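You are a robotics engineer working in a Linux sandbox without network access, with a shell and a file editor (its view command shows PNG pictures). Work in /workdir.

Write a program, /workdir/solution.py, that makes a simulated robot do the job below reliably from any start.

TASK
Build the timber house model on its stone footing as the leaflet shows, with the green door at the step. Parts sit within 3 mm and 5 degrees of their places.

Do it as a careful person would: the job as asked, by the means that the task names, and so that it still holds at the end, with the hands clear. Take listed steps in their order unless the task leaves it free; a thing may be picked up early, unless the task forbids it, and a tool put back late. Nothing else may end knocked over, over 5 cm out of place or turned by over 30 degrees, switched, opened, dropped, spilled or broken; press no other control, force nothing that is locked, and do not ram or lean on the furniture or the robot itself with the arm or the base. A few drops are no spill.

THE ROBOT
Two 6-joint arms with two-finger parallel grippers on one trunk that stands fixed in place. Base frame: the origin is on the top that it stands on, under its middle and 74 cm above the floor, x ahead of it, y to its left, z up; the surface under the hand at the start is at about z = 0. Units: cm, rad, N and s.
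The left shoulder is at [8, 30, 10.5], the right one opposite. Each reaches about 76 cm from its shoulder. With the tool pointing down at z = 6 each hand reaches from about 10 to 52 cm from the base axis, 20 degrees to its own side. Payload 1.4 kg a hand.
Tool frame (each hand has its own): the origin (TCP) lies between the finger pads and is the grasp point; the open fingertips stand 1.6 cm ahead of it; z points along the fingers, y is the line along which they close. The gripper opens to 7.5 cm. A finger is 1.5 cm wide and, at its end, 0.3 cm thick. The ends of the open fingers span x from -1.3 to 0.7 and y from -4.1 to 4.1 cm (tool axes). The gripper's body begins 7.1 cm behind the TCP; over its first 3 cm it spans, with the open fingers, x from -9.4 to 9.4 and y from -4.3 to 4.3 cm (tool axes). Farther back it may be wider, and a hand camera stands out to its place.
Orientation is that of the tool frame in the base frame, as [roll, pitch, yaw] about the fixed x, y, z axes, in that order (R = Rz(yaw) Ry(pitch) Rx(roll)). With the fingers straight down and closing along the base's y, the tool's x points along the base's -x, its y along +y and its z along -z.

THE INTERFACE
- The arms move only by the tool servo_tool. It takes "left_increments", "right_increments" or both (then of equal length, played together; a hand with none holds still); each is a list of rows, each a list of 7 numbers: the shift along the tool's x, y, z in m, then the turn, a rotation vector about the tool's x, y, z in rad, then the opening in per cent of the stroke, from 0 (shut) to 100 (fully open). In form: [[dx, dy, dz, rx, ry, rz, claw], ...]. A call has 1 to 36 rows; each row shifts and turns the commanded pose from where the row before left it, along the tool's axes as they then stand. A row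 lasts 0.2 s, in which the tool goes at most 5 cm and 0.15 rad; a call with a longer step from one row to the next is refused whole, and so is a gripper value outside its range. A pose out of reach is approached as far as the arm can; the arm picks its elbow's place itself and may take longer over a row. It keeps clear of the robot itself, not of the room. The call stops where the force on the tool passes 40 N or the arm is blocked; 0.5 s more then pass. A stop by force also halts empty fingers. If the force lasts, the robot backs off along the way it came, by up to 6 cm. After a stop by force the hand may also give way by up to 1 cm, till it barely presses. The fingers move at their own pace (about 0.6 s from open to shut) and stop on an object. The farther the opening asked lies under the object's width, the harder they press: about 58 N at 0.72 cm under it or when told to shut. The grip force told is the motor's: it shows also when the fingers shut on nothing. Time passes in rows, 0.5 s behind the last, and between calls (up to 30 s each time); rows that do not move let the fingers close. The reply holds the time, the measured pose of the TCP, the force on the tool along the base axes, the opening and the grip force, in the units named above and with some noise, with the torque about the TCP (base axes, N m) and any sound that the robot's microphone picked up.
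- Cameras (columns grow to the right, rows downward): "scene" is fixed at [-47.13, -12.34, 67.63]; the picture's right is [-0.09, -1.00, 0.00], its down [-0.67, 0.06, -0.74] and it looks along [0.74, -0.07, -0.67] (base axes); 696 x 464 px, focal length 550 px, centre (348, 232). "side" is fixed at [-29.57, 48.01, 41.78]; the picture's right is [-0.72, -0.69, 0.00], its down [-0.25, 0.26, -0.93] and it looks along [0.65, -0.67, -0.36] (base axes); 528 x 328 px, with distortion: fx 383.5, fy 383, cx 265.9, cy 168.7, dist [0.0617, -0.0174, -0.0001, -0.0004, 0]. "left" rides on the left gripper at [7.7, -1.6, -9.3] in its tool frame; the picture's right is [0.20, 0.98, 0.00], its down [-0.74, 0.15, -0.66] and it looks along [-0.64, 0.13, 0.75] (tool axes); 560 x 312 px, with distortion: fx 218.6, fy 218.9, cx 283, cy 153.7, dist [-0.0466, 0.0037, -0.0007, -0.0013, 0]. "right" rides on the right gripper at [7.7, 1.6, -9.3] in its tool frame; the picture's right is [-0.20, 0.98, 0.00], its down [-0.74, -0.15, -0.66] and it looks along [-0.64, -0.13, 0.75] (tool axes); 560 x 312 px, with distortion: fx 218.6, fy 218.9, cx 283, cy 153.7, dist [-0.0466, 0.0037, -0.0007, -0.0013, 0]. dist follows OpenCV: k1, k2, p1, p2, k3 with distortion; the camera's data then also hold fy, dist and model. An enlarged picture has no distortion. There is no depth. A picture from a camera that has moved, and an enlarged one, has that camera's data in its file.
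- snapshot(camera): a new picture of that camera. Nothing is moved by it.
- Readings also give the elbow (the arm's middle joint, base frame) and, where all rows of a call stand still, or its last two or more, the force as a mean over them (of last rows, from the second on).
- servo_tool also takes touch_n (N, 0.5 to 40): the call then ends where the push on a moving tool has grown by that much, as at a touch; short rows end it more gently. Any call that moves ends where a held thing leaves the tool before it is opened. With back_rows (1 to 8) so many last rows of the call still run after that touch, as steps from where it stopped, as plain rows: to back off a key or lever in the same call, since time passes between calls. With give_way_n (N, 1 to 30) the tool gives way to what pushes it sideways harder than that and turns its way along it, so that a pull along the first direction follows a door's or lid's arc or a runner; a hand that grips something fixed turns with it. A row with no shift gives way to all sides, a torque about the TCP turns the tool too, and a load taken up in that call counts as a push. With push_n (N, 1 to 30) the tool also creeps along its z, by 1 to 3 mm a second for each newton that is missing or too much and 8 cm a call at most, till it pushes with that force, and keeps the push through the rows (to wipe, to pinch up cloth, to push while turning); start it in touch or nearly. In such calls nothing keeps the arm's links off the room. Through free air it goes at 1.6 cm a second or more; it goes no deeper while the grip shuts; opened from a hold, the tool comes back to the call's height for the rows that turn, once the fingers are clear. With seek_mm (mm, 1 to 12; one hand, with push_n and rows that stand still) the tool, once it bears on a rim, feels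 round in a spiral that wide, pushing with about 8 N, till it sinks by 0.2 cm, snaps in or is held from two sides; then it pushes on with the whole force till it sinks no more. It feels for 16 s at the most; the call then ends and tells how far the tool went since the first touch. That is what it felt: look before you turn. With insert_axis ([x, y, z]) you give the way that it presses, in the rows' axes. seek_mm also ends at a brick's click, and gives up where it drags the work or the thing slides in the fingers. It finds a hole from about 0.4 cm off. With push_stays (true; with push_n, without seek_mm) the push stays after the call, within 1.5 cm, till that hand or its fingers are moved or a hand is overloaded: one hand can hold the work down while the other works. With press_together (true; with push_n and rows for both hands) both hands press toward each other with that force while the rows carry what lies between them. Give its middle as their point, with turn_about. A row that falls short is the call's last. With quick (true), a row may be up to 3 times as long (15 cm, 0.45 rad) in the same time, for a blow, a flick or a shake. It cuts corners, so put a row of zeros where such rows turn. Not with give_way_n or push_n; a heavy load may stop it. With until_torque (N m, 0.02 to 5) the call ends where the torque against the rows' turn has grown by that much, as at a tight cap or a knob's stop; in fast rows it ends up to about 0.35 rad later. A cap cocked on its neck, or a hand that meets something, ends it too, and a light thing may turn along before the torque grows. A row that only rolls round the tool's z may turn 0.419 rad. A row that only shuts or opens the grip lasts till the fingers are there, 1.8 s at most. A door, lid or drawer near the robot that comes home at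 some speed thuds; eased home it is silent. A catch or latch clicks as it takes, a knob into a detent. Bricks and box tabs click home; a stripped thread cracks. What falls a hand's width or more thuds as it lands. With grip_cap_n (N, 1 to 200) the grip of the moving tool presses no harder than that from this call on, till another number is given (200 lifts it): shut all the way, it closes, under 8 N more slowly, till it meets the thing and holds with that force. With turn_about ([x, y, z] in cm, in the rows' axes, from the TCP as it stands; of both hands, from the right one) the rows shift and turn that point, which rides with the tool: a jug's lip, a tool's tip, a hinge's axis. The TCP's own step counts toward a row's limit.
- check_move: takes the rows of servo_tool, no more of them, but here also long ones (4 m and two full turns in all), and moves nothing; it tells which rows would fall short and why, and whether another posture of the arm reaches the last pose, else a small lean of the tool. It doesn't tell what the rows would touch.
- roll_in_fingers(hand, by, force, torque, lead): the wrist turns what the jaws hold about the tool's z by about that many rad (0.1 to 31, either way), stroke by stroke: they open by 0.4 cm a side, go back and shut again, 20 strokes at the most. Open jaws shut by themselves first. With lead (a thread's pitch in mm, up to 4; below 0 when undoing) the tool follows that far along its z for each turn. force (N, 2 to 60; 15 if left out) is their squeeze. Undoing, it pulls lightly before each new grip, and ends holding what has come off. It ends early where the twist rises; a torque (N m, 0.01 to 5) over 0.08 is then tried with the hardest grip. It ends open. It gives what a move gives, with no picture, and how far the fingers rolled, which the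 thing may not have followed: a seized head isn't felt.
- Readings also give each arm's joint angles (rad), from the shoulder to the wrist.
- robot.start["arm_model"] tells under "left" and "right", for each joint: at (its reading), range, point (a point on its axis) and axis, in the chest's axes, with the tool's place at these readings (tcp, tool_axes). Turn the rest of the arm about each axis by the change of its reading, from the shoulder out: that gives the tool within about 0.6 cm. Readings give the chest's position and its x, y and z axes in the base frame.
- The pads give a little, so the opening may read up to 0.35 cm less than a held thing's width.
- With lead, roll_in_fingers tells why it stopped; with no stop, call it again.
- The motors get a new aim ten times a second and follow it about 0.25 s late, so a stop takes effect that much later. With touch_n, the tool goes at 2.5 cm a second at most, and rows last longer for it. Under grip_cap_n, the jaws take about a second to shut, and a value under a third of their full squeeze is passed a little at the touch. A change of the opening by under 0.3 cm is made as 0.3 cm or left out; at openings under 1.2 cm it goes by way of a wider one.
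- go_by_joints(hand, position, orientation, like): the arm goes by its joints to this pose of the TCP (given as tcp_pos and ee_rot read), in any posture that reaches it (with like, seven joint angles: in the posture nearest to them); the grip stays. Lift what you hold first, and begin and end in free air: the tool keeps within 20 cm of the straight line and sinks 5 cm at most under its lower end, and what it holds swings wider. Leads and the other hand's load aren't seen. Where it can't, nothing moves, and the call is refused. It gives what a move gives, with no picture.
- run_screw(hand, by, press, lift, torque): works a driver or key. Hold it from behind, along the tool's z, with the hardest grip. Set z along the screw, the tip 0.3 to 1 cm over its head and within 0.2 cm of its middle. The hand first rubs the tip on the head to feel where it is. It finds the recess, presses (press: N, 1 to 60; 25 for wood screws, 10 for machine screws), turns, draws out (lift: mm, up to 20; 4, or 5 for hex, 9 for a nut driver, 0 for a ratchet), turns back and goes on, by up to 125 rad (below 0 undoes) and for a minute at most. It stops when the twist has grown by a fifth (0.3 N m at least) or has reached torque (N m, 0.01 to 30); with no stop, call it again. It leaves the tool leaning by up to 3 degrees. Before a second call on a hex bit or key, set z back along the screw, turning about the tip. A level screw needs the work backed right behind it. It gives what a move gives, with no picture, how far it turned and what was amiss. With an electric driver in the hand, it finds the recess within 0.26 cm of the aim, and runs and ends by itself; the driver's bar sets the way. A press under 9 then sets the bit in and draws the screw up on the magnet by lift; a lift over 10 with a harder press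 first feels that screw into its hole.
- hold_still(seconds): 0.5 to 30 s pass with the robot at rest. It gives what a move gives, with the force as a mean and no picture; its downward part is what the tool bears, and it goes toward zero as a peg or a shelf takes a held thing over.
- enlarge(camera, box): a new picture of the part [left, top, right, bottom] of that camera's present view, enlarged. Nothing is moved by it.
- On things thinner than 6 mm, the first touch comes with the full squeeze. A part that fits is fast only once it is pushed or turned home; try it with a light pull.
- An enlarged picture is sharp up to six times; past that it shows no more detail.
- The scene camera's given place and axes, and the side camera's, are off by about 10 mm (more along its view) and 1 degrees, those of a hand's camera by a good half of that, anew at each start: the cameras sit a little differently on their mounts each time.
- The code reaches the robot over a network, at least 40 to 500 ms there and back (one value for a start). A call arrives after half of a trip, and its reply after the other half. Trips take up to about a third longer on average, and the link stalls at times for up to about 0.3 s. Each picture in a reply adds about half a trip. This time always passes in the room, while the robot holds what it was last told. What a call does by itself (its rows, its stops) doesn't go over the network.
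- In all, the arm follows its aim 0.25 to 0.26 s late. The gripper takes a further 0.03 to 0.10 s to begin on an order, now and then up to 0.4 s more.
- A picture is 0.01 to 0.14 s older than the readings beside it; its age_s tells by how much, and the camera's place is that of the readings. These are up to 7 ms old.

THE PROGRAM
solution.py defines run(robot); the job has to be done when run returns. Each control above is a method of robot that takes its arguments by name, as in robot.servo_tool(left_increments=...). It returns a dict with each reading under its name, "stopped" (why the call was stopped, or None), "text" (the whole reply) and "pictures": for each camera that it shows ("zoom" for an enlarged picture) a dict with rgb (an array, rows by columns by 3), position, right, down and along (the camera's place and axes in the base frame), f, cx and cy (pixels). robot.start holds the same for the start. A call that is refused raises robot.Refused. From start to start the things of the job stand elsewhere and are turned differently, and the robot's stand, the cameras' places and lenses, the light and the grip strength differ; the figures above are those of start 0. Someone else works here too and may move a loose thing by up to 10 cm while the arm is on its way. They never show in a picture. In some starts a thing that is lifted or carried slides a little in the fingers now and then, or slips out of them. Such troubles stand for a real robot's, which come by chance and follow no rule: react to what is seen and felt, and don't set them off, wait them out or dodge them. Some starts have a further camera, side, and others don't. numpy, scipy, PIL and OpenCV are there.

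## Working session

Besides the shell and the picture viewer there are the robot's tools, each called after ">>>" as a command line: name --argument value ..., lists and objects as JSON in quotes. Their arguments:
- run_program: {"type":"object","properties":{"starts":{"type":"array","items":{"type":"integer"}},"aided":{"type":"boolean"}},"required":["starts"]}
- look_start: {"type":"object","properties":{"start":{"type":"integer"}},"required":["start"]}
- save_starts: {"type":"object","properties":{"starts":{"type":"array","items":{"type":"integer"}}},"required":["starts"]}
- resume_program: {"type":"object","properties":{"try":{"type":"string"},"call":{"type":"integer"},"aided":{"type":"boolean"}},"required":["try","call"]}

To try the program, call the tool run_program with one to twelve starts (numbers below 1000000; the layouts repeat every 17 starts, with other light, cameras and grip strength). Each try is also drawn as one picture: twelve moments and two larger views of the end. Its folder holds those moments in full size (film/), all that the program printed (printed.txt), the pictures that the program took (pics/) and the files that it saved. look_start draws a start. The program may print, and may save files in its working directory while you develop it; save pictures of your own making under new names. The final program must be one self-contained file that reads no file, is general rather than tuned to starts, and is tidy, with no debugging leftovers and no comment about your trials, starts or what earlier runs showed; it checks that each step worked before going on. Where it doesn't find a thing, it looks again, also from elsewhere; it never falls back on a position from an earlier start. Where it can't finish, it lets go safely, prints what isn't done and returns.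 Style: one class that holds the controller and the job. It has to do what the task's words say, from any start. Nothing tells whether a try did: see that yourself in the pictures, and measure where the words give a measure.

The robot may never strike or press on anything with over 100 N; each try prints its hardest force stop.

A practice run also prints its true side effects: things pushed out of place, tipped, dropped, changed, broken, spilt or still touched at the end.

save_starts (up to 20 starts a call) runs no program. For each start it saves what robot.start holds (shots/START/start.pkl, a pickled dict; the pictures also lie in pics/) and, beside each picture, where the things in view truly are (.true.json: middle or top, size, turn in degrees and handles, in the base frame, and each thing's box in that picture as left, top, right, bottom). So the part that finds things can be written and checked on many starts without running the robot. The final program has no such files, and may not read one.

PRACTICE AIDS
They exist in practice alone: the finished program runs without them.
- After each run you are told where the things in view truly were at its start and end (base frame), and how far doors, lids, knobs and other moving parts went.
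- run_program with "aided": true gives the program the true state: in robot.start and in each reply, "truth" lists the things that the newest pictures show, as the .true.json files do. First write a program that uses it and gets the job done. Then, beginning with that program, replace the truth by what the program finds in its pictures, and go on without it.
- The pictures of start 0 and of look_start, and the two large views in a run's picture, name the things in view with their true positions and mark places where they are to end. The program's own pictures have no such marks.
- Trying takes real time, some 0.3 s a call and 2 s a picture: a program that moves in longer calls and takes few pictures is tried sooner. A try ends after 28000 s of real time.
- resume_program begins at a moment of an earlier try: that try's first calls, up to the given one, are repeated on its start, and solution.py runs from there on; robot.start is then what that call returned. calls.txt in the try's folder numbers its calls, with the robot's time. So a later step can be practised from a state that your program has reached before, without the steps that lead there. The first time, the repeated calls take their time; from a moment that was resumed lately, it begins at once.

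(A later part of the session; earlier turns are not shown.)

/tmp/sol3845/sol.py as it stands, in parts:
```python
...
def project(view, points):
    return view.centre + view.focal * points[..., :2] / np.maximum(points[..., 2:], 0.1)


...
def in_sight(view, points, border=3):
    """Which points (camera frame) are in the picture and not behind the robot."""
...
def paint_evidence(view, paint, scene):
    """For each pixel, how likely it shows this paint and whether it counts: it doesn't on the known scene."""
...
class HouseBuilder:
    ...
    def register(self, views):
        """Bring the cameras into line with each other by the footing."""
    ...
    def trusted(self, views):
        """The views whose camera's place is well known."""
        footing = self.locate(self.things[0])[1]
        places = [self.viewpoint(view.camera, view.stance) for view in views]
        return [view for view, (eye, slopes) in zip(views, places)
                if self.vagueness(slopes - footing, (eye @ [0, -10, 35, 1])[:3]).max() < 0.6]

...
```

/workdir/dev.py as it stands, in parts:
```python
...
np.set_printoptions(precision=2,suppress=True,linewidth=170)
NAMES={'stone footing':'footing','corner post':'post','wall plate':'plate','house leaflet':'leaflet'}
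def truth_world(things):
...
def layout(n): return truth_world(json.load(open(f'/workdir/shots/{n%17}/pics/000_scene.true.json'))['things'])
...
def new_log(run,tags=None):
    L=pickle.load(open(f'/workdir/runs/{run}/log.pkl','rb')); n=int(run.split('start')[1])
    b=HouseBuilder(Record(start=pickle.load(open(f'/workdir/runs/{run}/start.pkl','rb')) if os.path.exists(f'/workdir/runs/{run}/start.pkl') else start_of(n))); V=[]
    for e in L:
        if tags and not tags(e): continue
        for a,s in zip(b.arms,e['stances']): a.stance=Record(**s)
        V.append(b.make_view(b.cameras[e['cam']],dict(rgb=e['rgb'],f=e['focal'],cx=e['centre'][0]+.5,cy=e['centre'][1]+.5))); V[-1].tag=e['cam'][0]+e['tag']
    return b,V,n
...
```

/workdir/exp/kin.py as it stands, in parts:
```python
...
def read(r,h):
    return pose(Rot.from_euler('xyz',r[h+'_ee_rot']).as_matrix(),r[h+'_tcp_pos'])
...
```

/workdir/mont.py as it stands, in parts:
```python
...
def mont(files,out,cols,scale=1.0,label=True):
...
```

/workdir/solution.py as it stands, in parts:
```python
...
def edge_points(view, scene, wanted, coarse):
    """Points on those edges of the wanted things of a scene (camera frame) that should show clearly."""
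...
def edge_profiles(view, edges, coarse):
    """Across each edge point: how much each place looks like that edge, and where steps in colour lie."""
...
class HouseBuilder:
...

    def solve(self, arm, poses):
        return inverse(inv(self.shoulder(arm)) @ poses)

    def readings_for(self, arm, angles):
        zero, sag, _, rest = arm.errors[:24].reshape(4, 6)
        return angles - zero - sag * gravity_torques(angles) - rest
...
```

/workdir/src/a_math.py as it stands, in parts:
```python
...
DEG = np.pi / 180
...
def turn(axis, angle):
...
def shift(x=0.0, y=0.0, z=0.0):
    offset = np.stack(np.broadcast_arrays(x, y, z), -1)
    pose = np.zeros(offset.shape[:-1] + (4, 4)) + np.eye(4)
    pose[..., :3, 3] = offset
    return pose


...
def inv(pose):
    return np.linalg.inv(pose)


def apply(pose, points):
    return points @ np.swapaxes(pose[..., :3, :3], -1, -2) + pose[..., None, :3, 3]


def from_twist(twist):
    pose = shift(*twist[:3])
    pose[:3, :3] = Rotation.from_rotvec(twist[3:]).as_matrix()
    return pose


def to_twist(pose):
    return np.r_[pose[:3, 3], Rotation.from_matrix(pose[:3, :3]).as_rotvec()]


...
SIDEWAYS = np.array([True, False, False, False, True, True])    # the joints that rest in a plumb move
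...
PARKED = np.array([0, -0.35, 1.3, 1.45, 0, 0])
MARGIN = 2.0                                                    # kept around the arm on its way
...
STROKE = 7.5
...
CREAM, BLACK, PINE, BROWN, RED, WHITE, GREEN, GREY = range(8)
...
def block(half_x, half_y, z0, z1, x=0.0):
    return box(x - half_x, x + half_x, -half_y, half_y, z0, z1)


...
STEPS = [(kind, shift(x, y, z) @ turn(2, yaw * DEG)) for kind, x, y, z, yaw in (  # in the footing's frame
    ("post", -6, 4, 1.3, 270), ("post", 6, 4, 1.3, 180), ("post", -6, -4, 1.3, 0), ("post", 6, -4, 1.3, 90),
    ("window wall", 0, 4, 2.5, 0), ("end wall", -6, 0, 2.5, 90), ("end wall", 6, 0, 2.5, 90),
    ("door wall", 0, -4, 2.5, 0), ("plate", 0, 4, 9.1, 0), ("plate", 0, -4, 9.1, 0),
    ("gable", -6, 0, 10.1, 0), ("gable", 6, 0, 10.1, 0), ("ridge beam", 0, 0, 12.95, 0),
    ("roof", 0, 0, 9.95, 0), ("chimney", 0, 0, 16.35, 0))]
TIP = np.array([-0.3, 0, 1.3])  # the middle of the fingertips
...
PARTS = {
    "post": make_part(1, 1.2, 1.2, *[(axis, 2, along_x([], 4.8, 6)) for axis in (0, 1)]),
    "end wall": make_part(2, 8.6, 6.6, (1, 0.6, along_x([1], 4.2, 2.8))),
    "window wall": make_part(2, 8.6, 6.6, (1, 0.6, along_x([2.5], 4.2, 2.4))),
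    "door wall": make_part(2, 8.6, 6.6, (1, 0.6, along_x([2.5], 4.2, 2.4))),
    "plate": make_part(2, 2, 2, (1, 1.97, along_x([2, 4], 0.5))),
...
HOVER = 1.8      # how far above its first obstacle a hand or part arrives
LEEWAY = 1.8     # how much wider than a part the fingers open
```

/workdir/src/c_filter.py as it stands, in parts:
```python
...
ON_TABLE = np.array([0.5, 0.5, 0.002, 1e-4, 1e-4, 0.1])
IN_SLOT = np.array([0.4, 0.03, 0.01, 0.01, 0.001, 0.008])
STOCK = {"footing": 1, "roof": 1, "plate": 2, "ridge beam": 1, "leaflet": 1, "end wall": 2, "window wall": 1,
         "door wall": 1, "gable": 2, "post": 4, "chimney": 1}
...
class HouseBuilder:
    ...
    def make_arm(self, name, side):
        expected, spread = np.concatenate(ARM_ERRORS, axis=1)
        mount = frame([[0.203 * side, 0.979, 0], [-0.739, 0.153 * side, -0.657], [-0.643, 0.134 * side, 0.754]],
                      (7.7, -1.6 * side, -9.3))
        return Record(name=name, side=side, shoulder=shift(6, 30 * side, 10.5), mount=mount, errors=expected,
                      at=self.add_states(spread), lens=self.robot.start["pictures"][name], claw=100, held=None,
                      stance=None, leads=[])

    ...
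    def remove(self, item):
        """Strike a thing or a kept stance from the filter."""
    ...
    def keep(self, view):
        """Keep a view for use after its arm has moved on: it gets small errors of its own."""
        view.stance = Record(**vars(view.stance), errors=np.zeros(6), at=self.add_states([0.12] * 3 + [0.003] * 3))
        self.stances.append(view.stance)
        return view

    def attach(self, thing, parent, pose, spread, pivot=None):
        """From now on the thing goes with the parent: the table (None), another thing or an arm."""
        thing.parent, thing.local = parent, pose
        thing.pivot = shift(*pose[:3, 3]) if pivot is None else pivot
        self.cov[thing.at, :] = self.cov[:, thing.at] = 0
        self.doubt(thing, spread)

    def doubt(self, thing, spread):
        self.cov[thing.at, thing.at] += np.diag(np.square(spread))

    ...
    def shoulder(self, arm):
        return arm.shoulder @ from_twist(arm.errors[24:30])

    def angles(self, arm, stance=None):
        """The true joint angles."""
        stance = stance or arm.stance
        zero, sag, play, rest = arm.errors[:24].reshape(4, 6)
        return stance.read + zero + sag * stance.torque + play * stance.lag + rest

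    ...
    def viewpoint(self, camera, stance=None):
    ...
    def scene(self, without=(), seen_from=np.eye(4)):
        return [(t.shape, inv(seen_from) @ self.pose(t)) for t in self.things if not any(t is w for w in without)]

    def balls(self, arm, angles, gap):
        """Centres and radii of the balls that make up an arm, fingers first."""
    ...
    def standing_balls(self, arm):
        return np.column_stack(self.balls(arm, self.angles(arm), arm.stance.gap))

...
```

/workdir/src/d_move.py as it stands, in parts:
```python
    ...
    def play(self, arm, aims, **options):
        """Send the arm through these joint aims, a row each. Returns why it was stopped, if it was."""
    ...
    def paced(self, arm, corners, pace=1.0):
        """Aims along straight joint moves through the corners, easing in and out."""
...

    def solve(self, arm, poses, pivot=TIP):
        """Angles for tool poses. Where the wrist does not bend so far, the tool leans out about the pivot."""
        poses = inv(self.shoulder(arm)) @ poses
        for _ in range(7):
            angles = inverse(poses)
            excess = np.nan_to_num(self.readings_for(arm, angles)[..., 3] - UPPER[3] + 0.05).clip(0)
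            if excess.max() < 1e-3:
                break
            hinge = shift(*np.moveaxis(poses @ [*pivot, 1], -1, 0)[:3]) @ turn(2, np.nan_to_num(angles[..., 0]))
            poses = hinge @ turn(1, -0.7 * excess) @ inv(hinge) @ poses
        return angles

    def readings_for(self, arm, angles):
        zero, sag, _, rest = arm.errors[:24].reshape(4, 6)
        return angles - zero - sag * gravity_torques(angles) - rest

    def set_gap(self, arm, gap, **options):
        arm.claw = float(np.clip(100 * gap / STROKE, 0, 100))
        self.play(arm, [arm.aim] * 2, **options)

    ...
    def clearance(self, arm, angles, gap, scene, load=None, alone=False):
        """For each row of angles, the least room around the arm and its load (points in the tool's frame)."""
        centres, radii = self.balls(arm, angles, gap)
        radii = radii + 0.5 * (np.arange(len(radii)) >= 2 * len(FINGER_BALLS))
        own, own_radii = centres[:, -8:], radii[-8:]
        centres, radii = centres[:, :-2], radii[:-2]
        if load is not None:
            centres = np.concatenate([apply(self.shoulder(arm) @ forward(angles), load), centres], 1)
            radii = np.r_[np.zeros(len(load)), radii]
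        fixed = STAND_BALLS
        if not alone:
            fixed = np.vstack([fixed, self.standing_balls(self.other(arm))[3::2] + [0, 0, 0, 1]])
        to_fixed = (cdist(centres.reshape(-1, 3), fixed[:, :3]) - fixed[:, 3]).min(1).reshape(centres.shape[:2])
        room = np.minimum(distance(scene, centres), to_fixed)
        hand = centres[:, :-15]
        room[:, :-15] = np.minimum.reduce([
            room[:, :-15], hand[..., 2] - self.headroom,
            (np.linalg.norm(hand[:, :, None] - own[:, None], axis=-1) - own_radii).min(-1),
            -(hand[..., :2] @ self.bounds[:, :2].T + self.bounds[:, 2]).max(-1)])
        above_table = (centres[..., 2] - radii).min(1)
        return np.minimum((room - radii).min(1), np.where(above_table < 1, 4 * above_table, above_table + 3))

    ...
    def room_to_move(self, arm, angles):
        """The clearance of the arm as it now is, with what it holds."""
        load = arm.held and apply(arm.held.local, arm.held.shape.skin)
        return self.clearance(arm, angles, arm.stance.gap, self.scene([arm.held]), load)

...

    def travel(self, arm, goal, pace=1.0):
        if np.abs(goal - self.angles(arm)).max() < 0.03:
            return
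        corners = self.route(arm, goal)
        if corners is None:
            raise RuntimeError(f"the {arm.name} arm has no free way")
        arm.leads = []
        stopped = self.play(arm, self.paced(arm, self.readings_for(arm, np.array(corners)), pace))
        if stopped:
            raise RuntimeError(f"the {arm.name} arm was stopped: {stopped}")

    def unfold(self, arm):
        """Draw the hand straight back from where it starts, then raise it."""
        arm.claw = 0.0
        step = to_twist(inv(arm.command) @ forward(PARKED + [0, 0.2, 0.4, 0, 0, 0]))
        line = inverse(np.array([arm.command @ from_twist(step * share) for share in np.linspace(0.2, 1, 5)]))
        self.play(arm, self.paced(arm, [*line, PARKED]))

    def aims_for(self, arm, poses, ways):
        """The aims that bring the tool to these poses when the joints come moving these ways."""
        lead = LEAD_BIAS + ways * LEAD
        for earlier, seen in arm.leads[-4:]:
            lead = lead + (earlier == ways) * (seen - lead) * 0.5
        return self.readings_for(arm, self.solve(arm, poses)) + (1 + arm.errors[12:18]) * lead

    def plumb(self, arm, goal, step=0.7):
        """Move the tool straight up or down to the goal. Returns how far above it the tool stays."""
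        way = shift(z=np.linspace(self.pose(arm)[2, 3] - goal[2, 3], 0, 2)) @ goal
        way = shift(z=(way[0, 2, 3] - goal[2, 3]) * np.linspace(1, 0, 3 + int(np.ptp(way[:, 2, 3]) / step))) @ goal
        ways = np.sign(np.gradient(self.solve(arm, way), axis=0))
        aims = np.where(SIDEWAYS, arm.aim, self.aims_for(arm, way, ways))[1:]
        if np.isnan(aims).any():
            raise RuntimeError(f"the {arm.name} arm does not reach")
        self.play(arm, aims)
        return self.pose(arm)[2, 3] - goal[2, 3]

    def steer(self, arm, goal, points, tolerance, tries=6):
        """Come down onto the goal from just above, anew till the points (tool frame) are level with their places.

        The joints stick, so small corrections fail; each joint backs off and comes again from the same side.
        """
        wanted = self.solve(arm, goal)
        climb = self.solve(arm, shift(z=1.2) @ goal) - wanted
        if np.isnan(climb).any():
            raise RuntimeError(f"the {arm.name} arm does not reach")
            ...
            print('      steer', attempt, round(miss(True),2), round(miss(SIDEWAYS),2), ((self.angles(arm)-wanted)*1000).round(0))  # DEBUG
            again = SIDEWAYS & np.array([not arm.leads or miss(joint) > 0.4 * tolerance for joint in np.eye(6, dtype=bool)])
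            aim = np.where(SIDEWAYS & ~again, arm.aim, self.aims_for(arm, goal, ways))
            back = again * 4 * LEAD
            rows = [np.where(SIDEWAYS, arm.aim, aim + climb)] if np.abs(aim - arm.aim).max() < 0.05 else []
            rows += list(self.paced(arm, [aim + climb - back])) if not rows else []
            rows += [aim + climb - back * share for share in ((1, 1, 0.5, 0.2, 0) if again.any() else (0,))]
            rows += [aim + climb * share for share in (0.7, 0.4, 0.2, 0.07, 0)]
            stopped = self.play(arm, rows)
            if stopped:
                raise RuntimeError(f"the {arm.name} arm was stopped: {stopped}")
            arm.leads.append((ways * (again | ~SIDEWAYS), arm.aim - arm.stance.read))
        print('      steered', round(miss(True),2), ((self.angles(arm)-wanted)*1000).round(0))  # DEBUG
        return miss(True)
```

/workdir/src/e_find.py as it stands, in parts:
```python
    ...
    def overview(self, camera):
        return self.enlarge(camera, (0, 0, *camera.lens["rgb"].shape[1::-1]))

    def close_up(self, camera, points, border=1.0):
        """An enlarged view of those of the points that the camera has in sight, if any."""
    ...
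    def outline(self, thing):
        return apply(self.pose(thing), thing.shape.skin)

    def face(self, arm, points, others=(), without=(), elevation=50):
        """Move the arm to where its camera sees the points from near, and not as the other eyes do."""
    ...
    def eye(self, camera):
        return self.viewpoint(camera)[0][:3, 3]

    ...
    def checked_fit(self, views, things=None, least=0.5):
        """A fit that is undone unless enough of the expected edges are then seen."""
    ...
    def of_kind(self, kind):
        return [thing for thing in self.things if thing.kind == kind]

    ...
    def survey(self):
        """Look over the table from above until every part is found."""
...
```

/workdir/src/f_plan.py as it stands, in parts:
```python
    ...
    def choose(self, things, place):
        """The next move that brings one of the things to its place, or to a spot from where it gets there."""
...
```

```bash
cd /workdir && python3 - <<'EOF'
s=open('src/d_move.py').read()
s=s.replace('''    def solve(self, arm, poses, pivot=TIP):
        """Angles for tool poses. Where the wrist does not bend so far, the tool leans out about the pivot."""
        poses = inv(self.shoulder(arm)) @ poses
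''','''    def solve(self, arm, poses):
        """Angles for tool poses. Where the wrist does not bend so far, the tool leans out about its low end."""
        poses = inv(self.shoulder(arm)) @ poses
        pivot = arm.held.local[:3, 3] if arm.held else TIP
''')
s=s.replace('''            fixed = np.vstack([fixed, self.standing_balls(self.other(arm))[3::2] + [0, 0, 0, 1]])
''','''            other = self.other(arm)
            fixed = np.vstack([fixed] + [self.standing_balls(other)[3::2] + [0, 0, -sink, 1] for sink in other.sinks])
''')
a=s.index('    def plumb('); b=s.index('    def steer(')
s=s[:a]+'''    def glide(self, arm, aims):
        if np.isnan(aims).any():
            raise RuntimeError(f"the {arm.name} arm does not reach")
        stopped = self.play(arm, aims)
        if stopped:
            raise RuntimeError(f"the {arm.name} arm was stopped: {stopped}")

    def plumb(self, arm, goal, step=0.7):
        """Move the tool straight up or down to the goal. Returns how far above it the tool stays."""
        height = self.pose(arm)[2, 3] - goal[2, 3]
        shares = np.linspace(0, 1, 4 + int(abs(height) / step))
        way = shift(z=height * (1 - shares) ** 1.3) @ goal
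        ways = np.sign(np.gradient(self.solve(arm, way), axis=0))
        self.glide(arm, np.where(SIDEWAYS, arm.aim, self.aims_for(arm, way, ways))[1:])
        return self.pose(arm)[2, 3] - goal[2, 3]

'''+s[b:]
s=s.replace('''            stopped = self.play(arm, rows)
            if stopped:
                raise RuntimeError(f"the {arm.name} arm was stopped: {stopped}")
''','''            self.glide(arm, rows)
''')
s=s.replace('''        stopped = self.play(arm, self.paced(arm, self.readings_for(arm, np.array(corners)), pace))
        if stopped:
            raise RuntimeError(f"the {arm.name} arm was stopped: {stopped}")
''','''        self.glide(arm, self.paced(arm, self.readings_for(arm, np.array(corners)), pace))
''')
s=s.replace('''    def travel(self, arm, goal, pace=1.0):
''','''    def travel(self, arm, goal, pace=1.0):
        if np.isnan(goal).any():
            raise RuntimeError(f"the {arm.name} arm does not reach")
''')
s=s.replace('''    def unfold(''','''    def make_way(self, arm, angles):
        """Park the other arm where it leaves this one room at these angles."""
        other = self.other(arm)
        needed = self.balls(arm, angles, STROKE)[0].reshape(-1, 3)
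        choices = PARKED + np.outer([0, 0.35, 0.7], [other.side, 0, 0, 0, 0, 0])
        room = [min(cdist(centres, needed).min(), 18) for centres in self.balls(other, choices, 0)[0]]
        self.travel(other, choices[np.argmax(room * (self.room_to_move(other, choices) > MARGIN))])

    def unfold(''')
open('src/d_move.py','w').write(s)
s=open('src/c_filter.py').read()
s=s.replace("stance=None, leads=[])","stance=None, leads=[], sinks=[0])")
open('src/c_filter.py','w').write(s)
EOF
cat > src/g_job.py <<'EOF'

    # ------------------------------------------------------------ handling

    def look(self, points, cameras, border=1.0):
        """Fit what is known to close views of the points."""
        self.fit([view for camera in cameras if (view := self.close_up(camera, points, border))])

    def study(self, thing):
        """Look at a part closely from several sides, till it is plain where it is and which way round."""
        views = []
        for _ in range(6):
            pose = self.pose(thing)
            arm = min(self.arms, key=lambda arm: np.linalg.norm((arm.shoulder - pose)[:2, 3]) + 6 * sum(v.camera is arm for v in views))
            self.make_way(arm, self.angles(arm))
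            self.face(arm, self.outline(thing), [self.viewpoint(v.camera, v.stance)[0][:3, 3] for v in views], [thing], 55)
            self.checked_fit([self.overview(arm)])
            view = self.close_up(arm, self.outline(thing), 2)
            views += [self.keep(view)] if view else []
            if len(views) < 2:
                continue
            pose = self.pose(thing)
            guesses = [(thing.kind, pose @ turn(2, yaw * DEG)) for yaw in range(0, 360, 30 if pose[2, 2] > 0.9 else 90)]
            outcomes = self.try_out(thing, guesses, views)
            rivals = [support for support, other in outcomes if np.trace(inv(other) @ outcomes[0][1]) < 3]
            print('   study', thing.kind, len(views), outcomes and round(outcomes[0][0], 1), np.round(rivals[:3], 1))  # DEBUG
            if outcomes and outcomes[0][0] > max(rivals, default=0) + 1:
                thing.studied = True
                break
        for view in views:
            self.remove(view.stance)

    def pick(self, plan):
        arm, thing = plan.arm, plan.thing

        def target(height):
            return shift(z=height) @ self.pose(thing) @ plan.grasp

        rise = self.rise(thing, self.pose(thing), plan.grasp)
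        self.make_way(arm, self.solve(arm, np.array([target(rise), self.pose(plan.parent) @ plan.goal @ plan.grasp])))
        self.set_gap(arm, plan.width + LEEWAY)
        self.travel(arm, self.solve(arm, target(rise)))
        self.doubt(thing, 0.3 * ON_TABLE)
        self.fit([self.overview(arm)])
        self.look(self.outline(thing), [arm])
        tips = TIP + [[0, 0, 0], [3, 0, 0]]
        self.steer(arm, target(rise - 1.2), tips, 0.15)
        self.look(self.outline(thing), [arm])
        self.steer(arm, target(rise - 1.2), tips, 0.15)
        above = self.plumb(arm, target(0))
        self.set_gap(arm, 0, grip_cap_n=GRIP_FORCE)
        print('   picked', round(above, 2), arm.stance.gap)  # DEBUG
        if abs(arm.stance.gap - plan.width) > 0.4:
            raise RuntimeError(f"the {thing.kind} is not gripped")
        self.take_hold(plan)
        self.plumb(arm, shift(z=rise) @ self.pose(arm))
        self.look(self.outline(thing), [arm])

    def take_hold(self, plan):
        """The pads have squared and centred the part."""
        arm, thing = plan.arm, plan.thing
        local = shift(*-TIP) @ inv(self.pose(arm)) @ self.pose(thing)
        axis = np.abs(plan.grasp[:3, 1]).argmax()
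        skew = np.cross(local[:3, axis] * np.sign(local[1, axis]), [0, 1, 0])
        local = from_twist(np.r_[0, 0, 0, skew]) @ local
        local[1, 3] -= (local @ plan.grasp @ [*TIP, 1])[1]
        print('   hold', (skew / DEG).round(1), to_twist(local @ plan.grasp @ shift(*TIP)).round(2))  # DEBUG
        self.attach(thing, arm, shift(*TIP) @ local, IN_HAND + np.r_[0, 0, 0, 0.5 * np.abs(skew)], shift(*TIP))
        arm.held = thing

    def misfit(self, plan):
        """How far the corners of the part's foot are from their places: aside, and above."""
        foot = self.foot(plan.thing)
        offsets = apply(self.pose(plan.thing), foot) - apply(self.pose(plan.parent) @ plan.goal, foot)
        return np.linalg.norm(offsets[:, :2], axis=1).max(), offsets[:, 2].mean()

    def foot(self, thing):
        return block(*0.8 * thing.shape.high[:2], 0, 0)[::2]

    def place(self, plan):
        arm, thing, part = plan.arm, plan.thing, PARTS[plan.thing.kind]
        watcher = self.other(arm)
        passes, enters = (part.passes, part.enters) if plan.parent else (1, 0)

        def target(height):
            return shift(z=height) @ self.pose(plan.parent) @ plan.goal @ inv(thing.local)

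        def points(height):
            skin = thing.shape.skin
            skin = skin[skin[:, 2] < 5]
            return np.vstack([apply(shift(z=height) @ self.pose(plan.parent) @ plan.goal, skin),
                              apply(shift(z=enters - 1) @ self.pose(plan.parent) @ plan.goal, skin * [1, 1, 0])])

        def check():
            self.doubt(thing, 0.3 * IN_HAND)
            self.look(points(self.misfit(plan)[1]), self.cameras.values(), 1.5)
            print('   misfit', np.round(self.misfit(plan), 2), round(thing.shown, 1), round(thing.match, 2), arm.force)  # DEBUG

        self.travel(arm, self.solve(arm, target(passes + HOVER)))
        arm.sinks = np.arange(0, passes + HOVER + 2, 2.5)
        self.face(watcher, points(enters + 0.4), [self.eye(arm)], [thing], 35)
        arm.sinks = [0]
        self.fit([self.overview(camera) for camera in self.arms])
        check()
        if passes > enters + 1:
            self.steer(arm, target(passes + 0.5), apply(thing.local, self.foot(thing)), 0.15)
            self.plumb(arm, target(enters + 1))
            check()
        for _ in range(3):
            self.steer(arm, target(enters + 0.4), apply(thing.local, self.foot(thing)), 0.08)
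            check()
            if self.misfit(plan)[0] < 0.11:
                break
        if enters:
            self.plumb(arm, target(enters - 0.7))
            check()
        self.plumb(arm, target(-0.1))
        check()
        self.release(plan)

    def release(self, plan):
        arm, thing = plan.arm, plan.thing
        pose = self.pose(thing)
        self.set_gap(arm, plan.width + LEEWAY)
        arm.held = None
        self.attach(thing, plan.parent, plan.goal, SET_DOWN if plan.parent else ON_TABLE * 0.5)
        self.plumb(arm, shift(z=self.rise(thing, pose, inv(pose) @ self.pose(arm))) @ self.pose(arm))
        self.look(self.outline(thing), self.cameras.values())
        print('   released', to_twist(inv(plan.goal) @ thing.local).round(2), round(thing.shown, 1), round(thing.match, 2))  # DEBUG

    def install(self, kind, place):
        for _ in range(4):
            things = [thing for thing in self.of_kind(kind) if thing.goal is None]
            for thing in things:
                if kind == "post" and not thing.studied:
                    self.study(thing)
            plan = self.choose(things, place)
            print('PLAN', kind, plan.arm.name, round(plan.worth, 1), self.pose(plan.thing)[:3, 3].round(1), 'direct' if plan.parent else plan.goal[:2, 3].round(0))  # DEBUG
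            self.pick(plan)
            self.place(plan)
            if plan.parent:
                plan.thing.goal = plan.goal
                return
        raise RuntimeError(f"the {kind} is not in its place")

    def build(self):
        self.survey()
        for kind, place in STEPS:
            self.install(kind, place)
        for arm in self.arms:
            self.travel(arm, PARKED)
EOF
python3 - <<'EOF'
s=open('/workdir/src/c_filter.py').read()
s=s.replace("STOCK = {","IN_HAND = np.array([0.15, 0.03, 0.15, 0.012, 0.03, 0.012])\nSET_DOWN = np.array([0.1, 0.1, 0.1, 0.015, 0.015, 0.02])\nSTOCK = {")
open('/workdir/src/c_filter.py','w').write(s)
s=open('/workdir/src/a_math.py').read()
s+="GRIP_FORCE = 35\n"
open('/workdir/src/a_math.py','w').write(s)
s=open('/workdir/src/e_find.py').read()
import re
s=re.sub(r"\n +print\('   ', kind, pose.*# DEBUG","",s)
open('/workdir/src/e_find.py','w').write(s)
EOF
cat > exp/dbg.py <<'EOF'


# ======================================================================== development wrapper
import time, pickle, traceback, builtins
np.set_printoptions(precision=2, suppress=True, linewidth=200)
NAMES = {'stone footing': 'footing', 'corner post': 'post', 'wall plate': 'plate', 'house leaflet': 'leaflet'}


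def draw(b, view, sc=1.5):
    im = cv2.resize(view.rgb[..., ::-1].copy(), None, fx=sc, fy=sc, interpolation=cv2.INTER_CUBIC)
    if not b.things: return im
    P = b.viewpoint(view.camera, view.stance)[0]
    e = edge_points(view, b.scene(seen_from=P), range(len(b.things)), 1)
    if len(e.points) < 2: return im
    lk, pl = edge_profiles(view, e, 1); s = (lk * np.exp(-.5 * (pl / 1.1) ** 2)).max(1)
    for u, g in zip(e.pixels, s):
        cv2.circle(im, tuple(((u + .5) * sc * 8 - 4).astype(int)), 8, (0, 255, 0) if g > .35 else (0, 255, 255) if g > .12 else (255, 0, 255), -1, cv2.LINE_AA, 3)
    return im


class Spy:
    def __init__(s, robot):
        s._r, s.calls, s.truth, s.clock = robot, 0, {}, 0
        s.start, s.Refused = robot.start, robot.Refused

    def __getattr__(s, name):
        def call(**k):
            r = getattr(s._r, name)(**k); s.calls += 1; s.clock = r.get('clock', s.clock)
            if r.get('stopped'): print('   STOPPED', r['stopped'])
            for word in ('thud', 'click', 'crack', 'sound', 'heard'):
                if word in r['text'].lower(): print('   SOUND', [l for l in r['text'].split('\n') if word in l.lower()]); break
            if name == 'enlarge': s.seen += r.get('truth') or []
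            return r
        return call
    seen = []


class Dev(HouseBuilder):
    shots, depth = 0, 0

    def save(s, views, tag):
        if not views: return
        ims = [cv2.resize(draw(s, v), (840, 468 if v.rgb.shape[1] == 560 else 540)) for v in views[:4]]
        ims = [np.pad(i, ((0, 540 - len(i)), (0, 0), (0, 0))) for i in ims]
        if len(ims) == 3: ims.append(0 * ims[0])
        im = np.vstack([np.hstack(ims[k:k + 2]) for k in range(0, len(ims), 2)])
        s.shots += 1; cv2.imwrite('d%03d_%s.jpg' % (s.shots, tag), im, [1, 80]); return s.shots

    def fit(s, views, things=None):
        HouseBuilder.fit(s, views, things)
        if s.headroom < 0 and not s.depth and things is None:
            n = s.save(views, 'fit'); print('      [d%s c%d]' % (n, s.robot.calls), s.compare())

    def try_out(s, thing, guesses, views, *a):
        s.depth += 1; out = HouseBuilder.try_out(s, thing, guesses, views, *a); s.depth -= 1
        if s.headroom < 0: print('      [d%s]' % s.save(views[-4:], 'try'), s.compare([thing]))
        return out

    def compare(s, things=None):
        """estimate against truth, relative to the footing where that was seen"""
        seen, s.robot.seen = s.robot.seen, []
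        for t in seen:
            if 'footing' in t['name']: s.F = shift(*t['centre'][:2]) @ turn(2, t['yaw'] * DEG)
        if not seen or not hasattr(s, 'F'): return ''
        G = s.F @ inv(s.pose(s.things[0])); out = []
        for t in things or [getattr(s, 'current', None)]:
            c = [x for x in seen if t and NAMES.get(x['name'], x['name']) == t.kind]
            if not c: continue
            P = G @ s.pose(t); m = (P @ [*t.shape.middle, 1])[:3]
            x = min(c[::-1], key=lambda x: np.linalg.norm(x['centre'] - m))
            sym = {'post': 360, 'chimney': 90}.get(t.kind, 180)
            out.append('err %s yaw %.0f tilt %.1f/%s' % (m - x['centre'], (np.arctan2(P[1, 0], P[0, 0]) / DEG - x['yaw'] + sym / 2) % sym - sym / 2, np.arccos(min(P[2, 2], 1)) / DEG, x['tilt']))
        return ' '.join(out)

    def pick(s, plan):
        s.current = plan.thing; return HouseBuilder.pick(s, plan)

    def install(s, kind, place):
        print('=== STEP', kind, place[:2, 3], 'call', s.robot.calls, 'clock %.0f cpu %.0f' % (s.robot.clock, time.process_time()))
        return HouseBuilder.install(s, kind, place)


def run(robot):
    b = Dev(Spy(robot))
    try:
        b.build()
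    except Exception:
        print(traceback.format_exc()[-900:])
    print('END call', b.robot.calls, 'clock %.0f cpu %.0f' % (b.robot.clock, time.process_time()))
EOF
cat > mk <<'EOF'
#!/bin/bash
cd /workdir; cat src/*.py exp/dbg.py > solution.py; python3 -m pyflakes solution.py 2>/dev/null; python3 -c "import ast;ast.parse(open('solution.py').read())"
EOF
chmod +x mk; ./mk; sed -i 's/for kind, place in STEPS:/for kind, place in STEPS[:5]:/' solution.py
```

```text
(no output)
```

>>> run_program --starts '[18]' --aided true

```text
start 18: the program ran to its end; ended at 245 s after 81 calls; force stops 0; side effects: none; picture: runs/015_start18/film.png
truly, at the start (base frame, cm): stone footing middle [39.0, 16.9, 1.3], turned -84.0 degrees; corner post middle [19.9, 22.0, 4.9], turned -87.0 degrees; corner post middle [16.4, 36.2, 4.9], turned -14.0 degrees; corner post middle [23.6, 40.5, 4.9], turned -120.0 degrees; corner post middle [28.9, 56.3, 4.9], turned 4.0 degrees; window wall middle [35.9, 37.7, 3.9], turned -25.0 degrees; end wall middle [33.6, 32.7, 3.9], turned -25.0 degrees; end wall middle [38.2, 42.7, 3.9], turned -25.0 degrees; door wall middle [40.6, 47.7, 3.9], turned -25.0 degrees; wall plate middle [13.9, 3.0, 0.5], turned -104.0 degrees; wall plate middle [21.9, -12.1, 0.5], turned -90.0 degrees; gable middle [37.8, 0.1, 2.3], turned -90.0 degrees; gable middle [37.3, -6.6, 2.3], turned -115.0 degrees; ridge beam middle [29.5, -8.0, 2.6], turned -90.0 degrees; roof middle [44.4, -20.6, 3.2], turned -88.0 degrees; chimney middle [26.6, -24.2, 1.5], turned -78.0 degrees
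truly, at the end (base frame, cm): stone footing middle [39.0, 16.9, 1.3], turned -84.0 degrees; corner post middle [19.9, 22.0, 4.9], turned -87.0 degrees; corner post middle [16.4, 36.2, 4.9], turned -14.0 degrees; corner post middle [23.6, 40.5, 4.9], turned -120.0 degrees; corner post middle [28.9, 56.3, 4.9], turned 4.0 degrees; window wall middle [35.9, 37.7, 3.9], turned -25.0 degrees; end wall middle [33.6, 32.7, 3.9], turned -25.0 degrees; end wall middle [38.2, 42.7, 3.9], turned -25.0 degrees; door wall middle [40.6, 47.7, 3.9], turned -25.0 degrees; wall plate middle [13.9, 3.0, 0.5], turned -104.0 degrees; wall plate middle [21.9, -12.1, 0.5], turned -90.0 degrees; gable middle [37.8, 0.1, 2.3], turned -90.0 degrees; gable middle [37.3, -6.6, 2.3], turned -115.0 degrees; ridge beam middle [29.5, -8.0, 2.6], turned -90.0 degrees; roof middle [44.4, -20.6, 3.2], turned -88.0 degrees; chimney middle [26.6, -24.2, 1.5], turned -78.0 degrees
87.3, 5.4]), (0.18, [42.5, -20.9])]
plate [(0.67, [21.4, -11.7]), (0.67, [29.0, -8.3]), (0.64, [21.9, -12.1]), (0.54, [13.8, 2.8]), (0.53, [29.5, -8.3]), (0.53, [13.3, 3.0])]
plate [(0.67, [29.0, -8.3]), (0.57, [29.5, -8.3]), (0.56, [14.2, 2.8]), (0.54, [13.3, 3.0]), (0.37, [34.7, 42.7]), (0.37, [31.7, 61.2])]
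plate [(0.56, [14.2, 2.8]), (0.54, [13.3, 3.0]), (0.39, [31.7, 61.2]), (0.37, [34.7, 42.7]), (0.36, [31.7, 38.9]), (0.33, [-9.4, -33.9])]
leaflet [(0.18, [-1.5, 43.0]), (0.17, [-3.0, 63.8]), (0.14, [-7.4, 25.3]), (0.12, [54.7, 16.4]), (0.12, [69.5, 38.6]), (0.11, [57.7, 26.8])]
full rack [(0.21, [36.6, 40.1]), (0.16, [34.7, 35.0]), (0.15, [39.8, 44.5]), (0.13, [32.8, -8.0]), (0.12, [42.9, 48.3]), (0.12, [29.0, -48.5])]
gable [(0.49, [37.6, -0.2]), (0.44, [37.6, 1.7]), (0.43, [36.8, -6.6]), (0.4, [35.6, -8.4]), (0.26, [30.8, 58.6]), (0.25, [30.2, 59.7])]
gable [(0.43, [36.8, -6.6]), (0.4, [35.6, -8.4]), (0.26, [30.8, 58.6]), (0.25, [30.2, 59.7]), (0.21, [24.4, 41.4]), (0.19, [39.2, -44.3])]
post [(0.44, [19.6, 21.8]), (0.34, [16.4, 36.2]), (0.33, [28.1, 54.9]), (0.31, [33.9, -45.8]), (0.31, [38.5, -45.4]), (0.3, [37.5, -45.8])]
post [(0.34, [16.4, 36.2]), (0.33, [28.1, 54.9]), (0.31, [38.5, -45.4]), (0.31, [33.5, -45.4]), (0.3, [37.5, -45.8]), (0.3, [34.1, -45.4])]
post [(0.33, [28.1, 54.9]), (0.31, [38.5, -45.4]), (0.31, [33.5, -45.4]), (0.3, [37.5, -45.8]), (0.3, [34.1, -45.4]), (0.3, [31.7, -45.4])]
post [(0.31, [33.9, -45.8]), (0.31, [38.5, -45.4]), (0.3, [37.5, -45.8]), (0.3, [34.1, -45.4]), (0.29, [31.7, -45.4]), (0.29, [43.5, -45.8])]
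chimney [(0.28, [52.0, 27.7]), (0.27, [-11.1, 44.2]), (0.27, [-11.1, 47.4]), (0.26, [-11.1, 40.6]), (0.26, [25.9, -23.4]), (0.23, [52.0, 17.3])]
post [(0.32, [33.9, -45.8]), (0.31, [38.9, -45.8]), (0.31, [37.5, -45.8]), (0.29, [43.5, -45.8]), (0.29, [34.1, -45.4]), (0.29, [31.7, -45.4])]
post [(0.32, [33.9, -45.8]), (0.31, [38.9, -45.8]), (0.31, [37.5, -45.8]), (0.29, [43.5, -45.8]), (0.29, [34.1, -45.4]), (0.29, [31.7, -45.4])]
post [(0.32, [33.9, -45.8]), (0.31, [38.9, -45.8]), (0.31, [37.5, -45.8]), (0.29, [43.5, -45.8]), (0.29, [34.1, -45.4]), (0.29, [31.7, -45.4])]
Traceback (most recent call last):
  File "solution.py", line 1664, in run
    b.build()
    ~~~~~~~^^
  File "solution.py", line 1574, in build
    self.survey()
    ~~~~~~~~~~~^^
  File "solution.py", line 1339, in survey
    raise RuntimeError("not found: " + ", ".join(self.missing()))
RuntimeError: not found: post

END call 81 clock 245 cpu 93
```

```bash
cd /workdir && ls runs/015_start18/pics | grep png | wc -l; ls runs/015_start18/pics | head -5; cat > /tmp/m.py <<'EOF'
from dev import *
fs=sorted(glob.glob('runs/015_start18/pics/*zoom*.png'))[:20]
mont([cv2.resize(cv2.imread(f),(560,312)) for f in fs],'v/a.png',4,.8)
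EOF
./py /tmp/m.py
```

```text
46
000_left.json
000_left.png
000_right.json
000_right.png
000_scene.json
```

View /workdir/v/a.png

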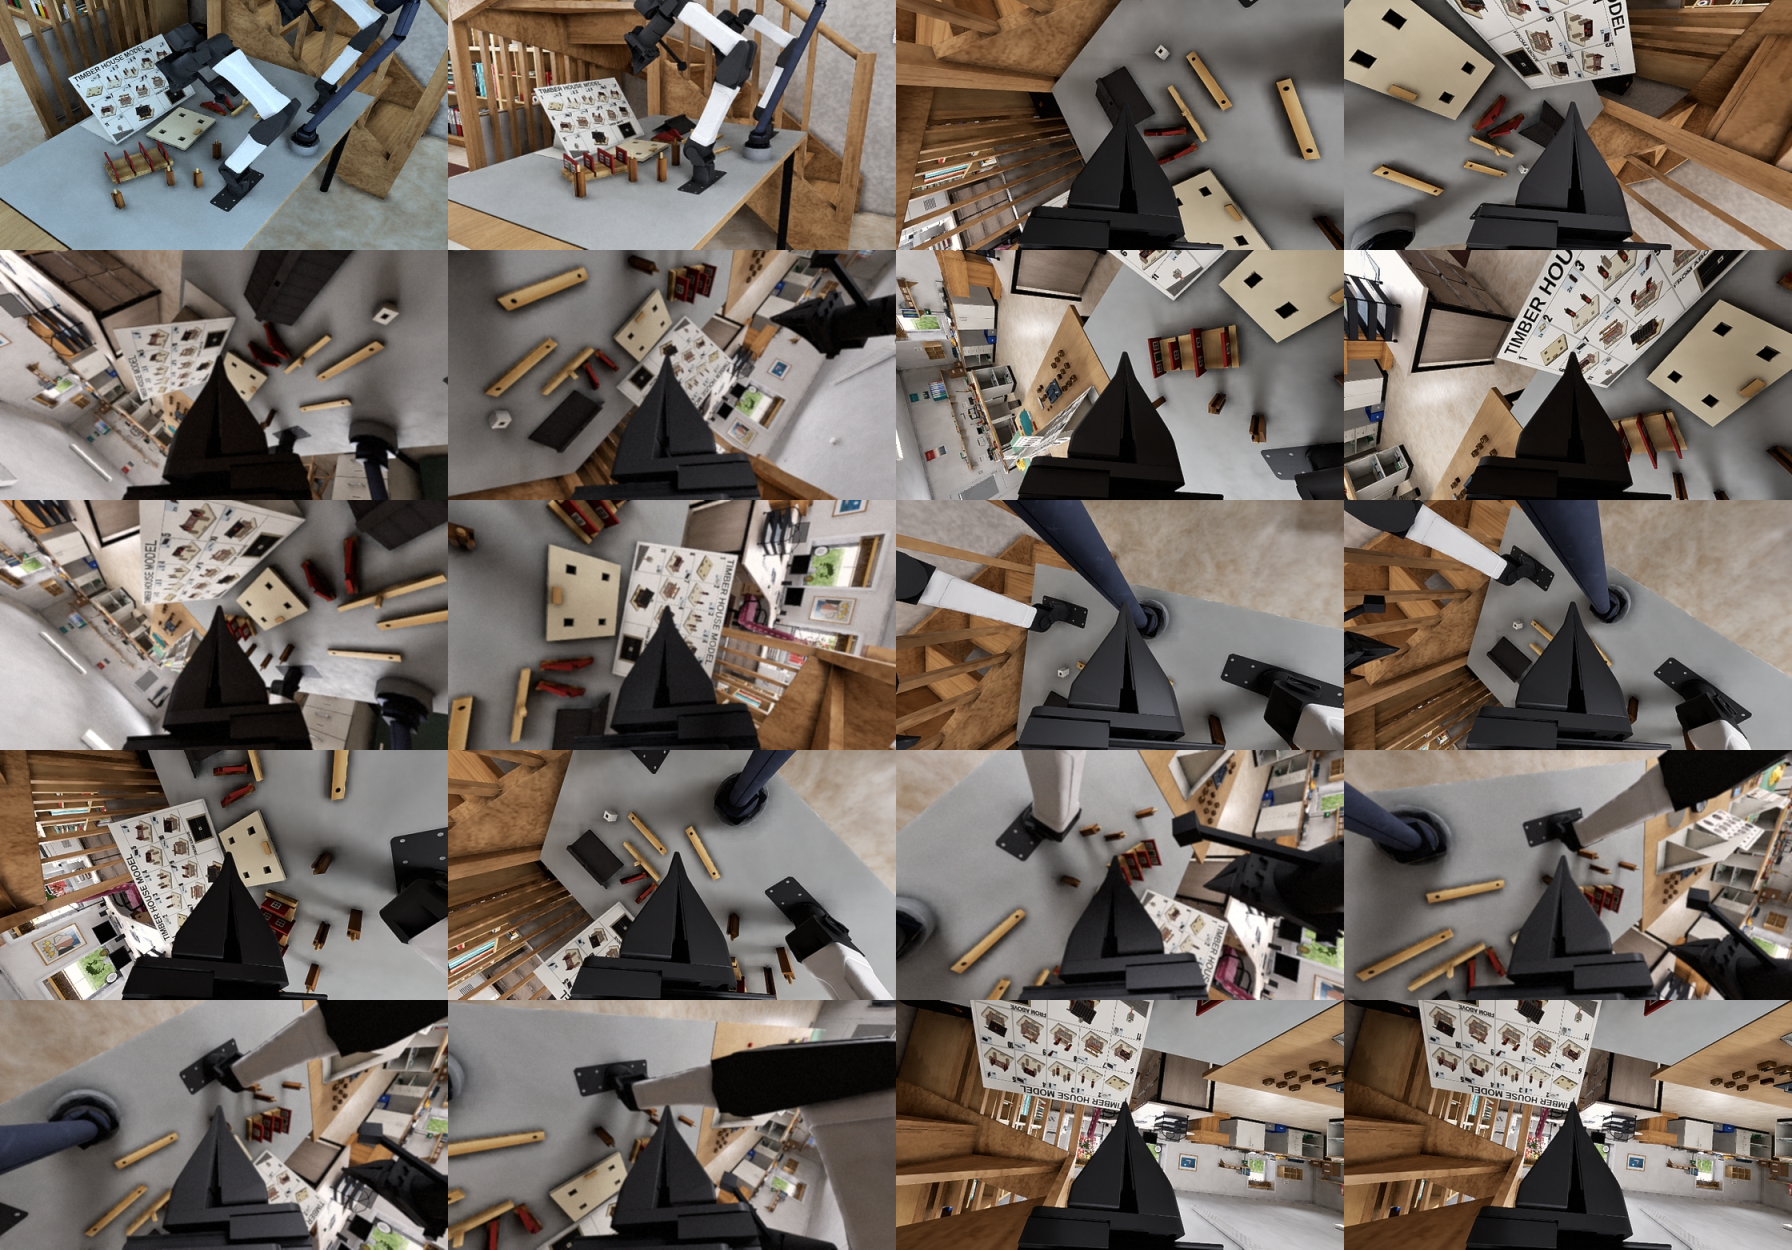

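```bash
cd /workdir && cat > /tmp/t5.py <<'EOF'
from dev import *
ims=[]
for run in sys.argv[1:]:
    b,V,n=new_log(run); V=V[2:]; k=len(b.cameras)+2
    for v in V:
        if v.camera.name in('left','right'): b.keep(v)
    b.register(V[:k]); b.register(V[k:k+2]); b.register(V[k+2:k+4])
    T=b.trusted(V)
    xs=25+np.arange(-65,65,.5); ys=np.arange(-65,65,.5); ground=np.stack(np.meshgrid(xs,ys),-1)
    for paint,h in((GREY,0),(BROWN,4)):
        cells,total=np.insert(ground,2,h,axis=2).astype(np.float32),np.float32([.05,.7])
        for view in T:
            eye=b.viewpoint(view.camera,view.stance)[0]; pic=paint_evidence(view,paint,b.scene((),eye))
            pts=cv2.transform(cells,inv(eye)[:3]); seen=cv2.remap(pic,project(view,pts).astype(np.float32),None,cv2.INTER_LINEAR)
            total=total+seen*in_sight(view,pts)[...,None]
        im=cv2.applyColorMap((255*(total[...,0]/total[...,1]).clip(0,1)).astype(np.uint8),cv2.COLORMAP_TURBO)
        for kk,P in layout(n):
            if kk=='post' and paint==BROWN: cv2.circle(im,(int((P[0,3]+40)*2),int((P[1,3]+65)*2)),7,(255,255,255),1)
        ims.append(im[::-1].copy())
mont(ims,'v/a.png',4,1.6)
EOF
./py /tmp/t5.py 014_start34 014_start35 014_start37 014_start42 014_start48 014_start49 >/dev/null
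```

```text
(no output)
```

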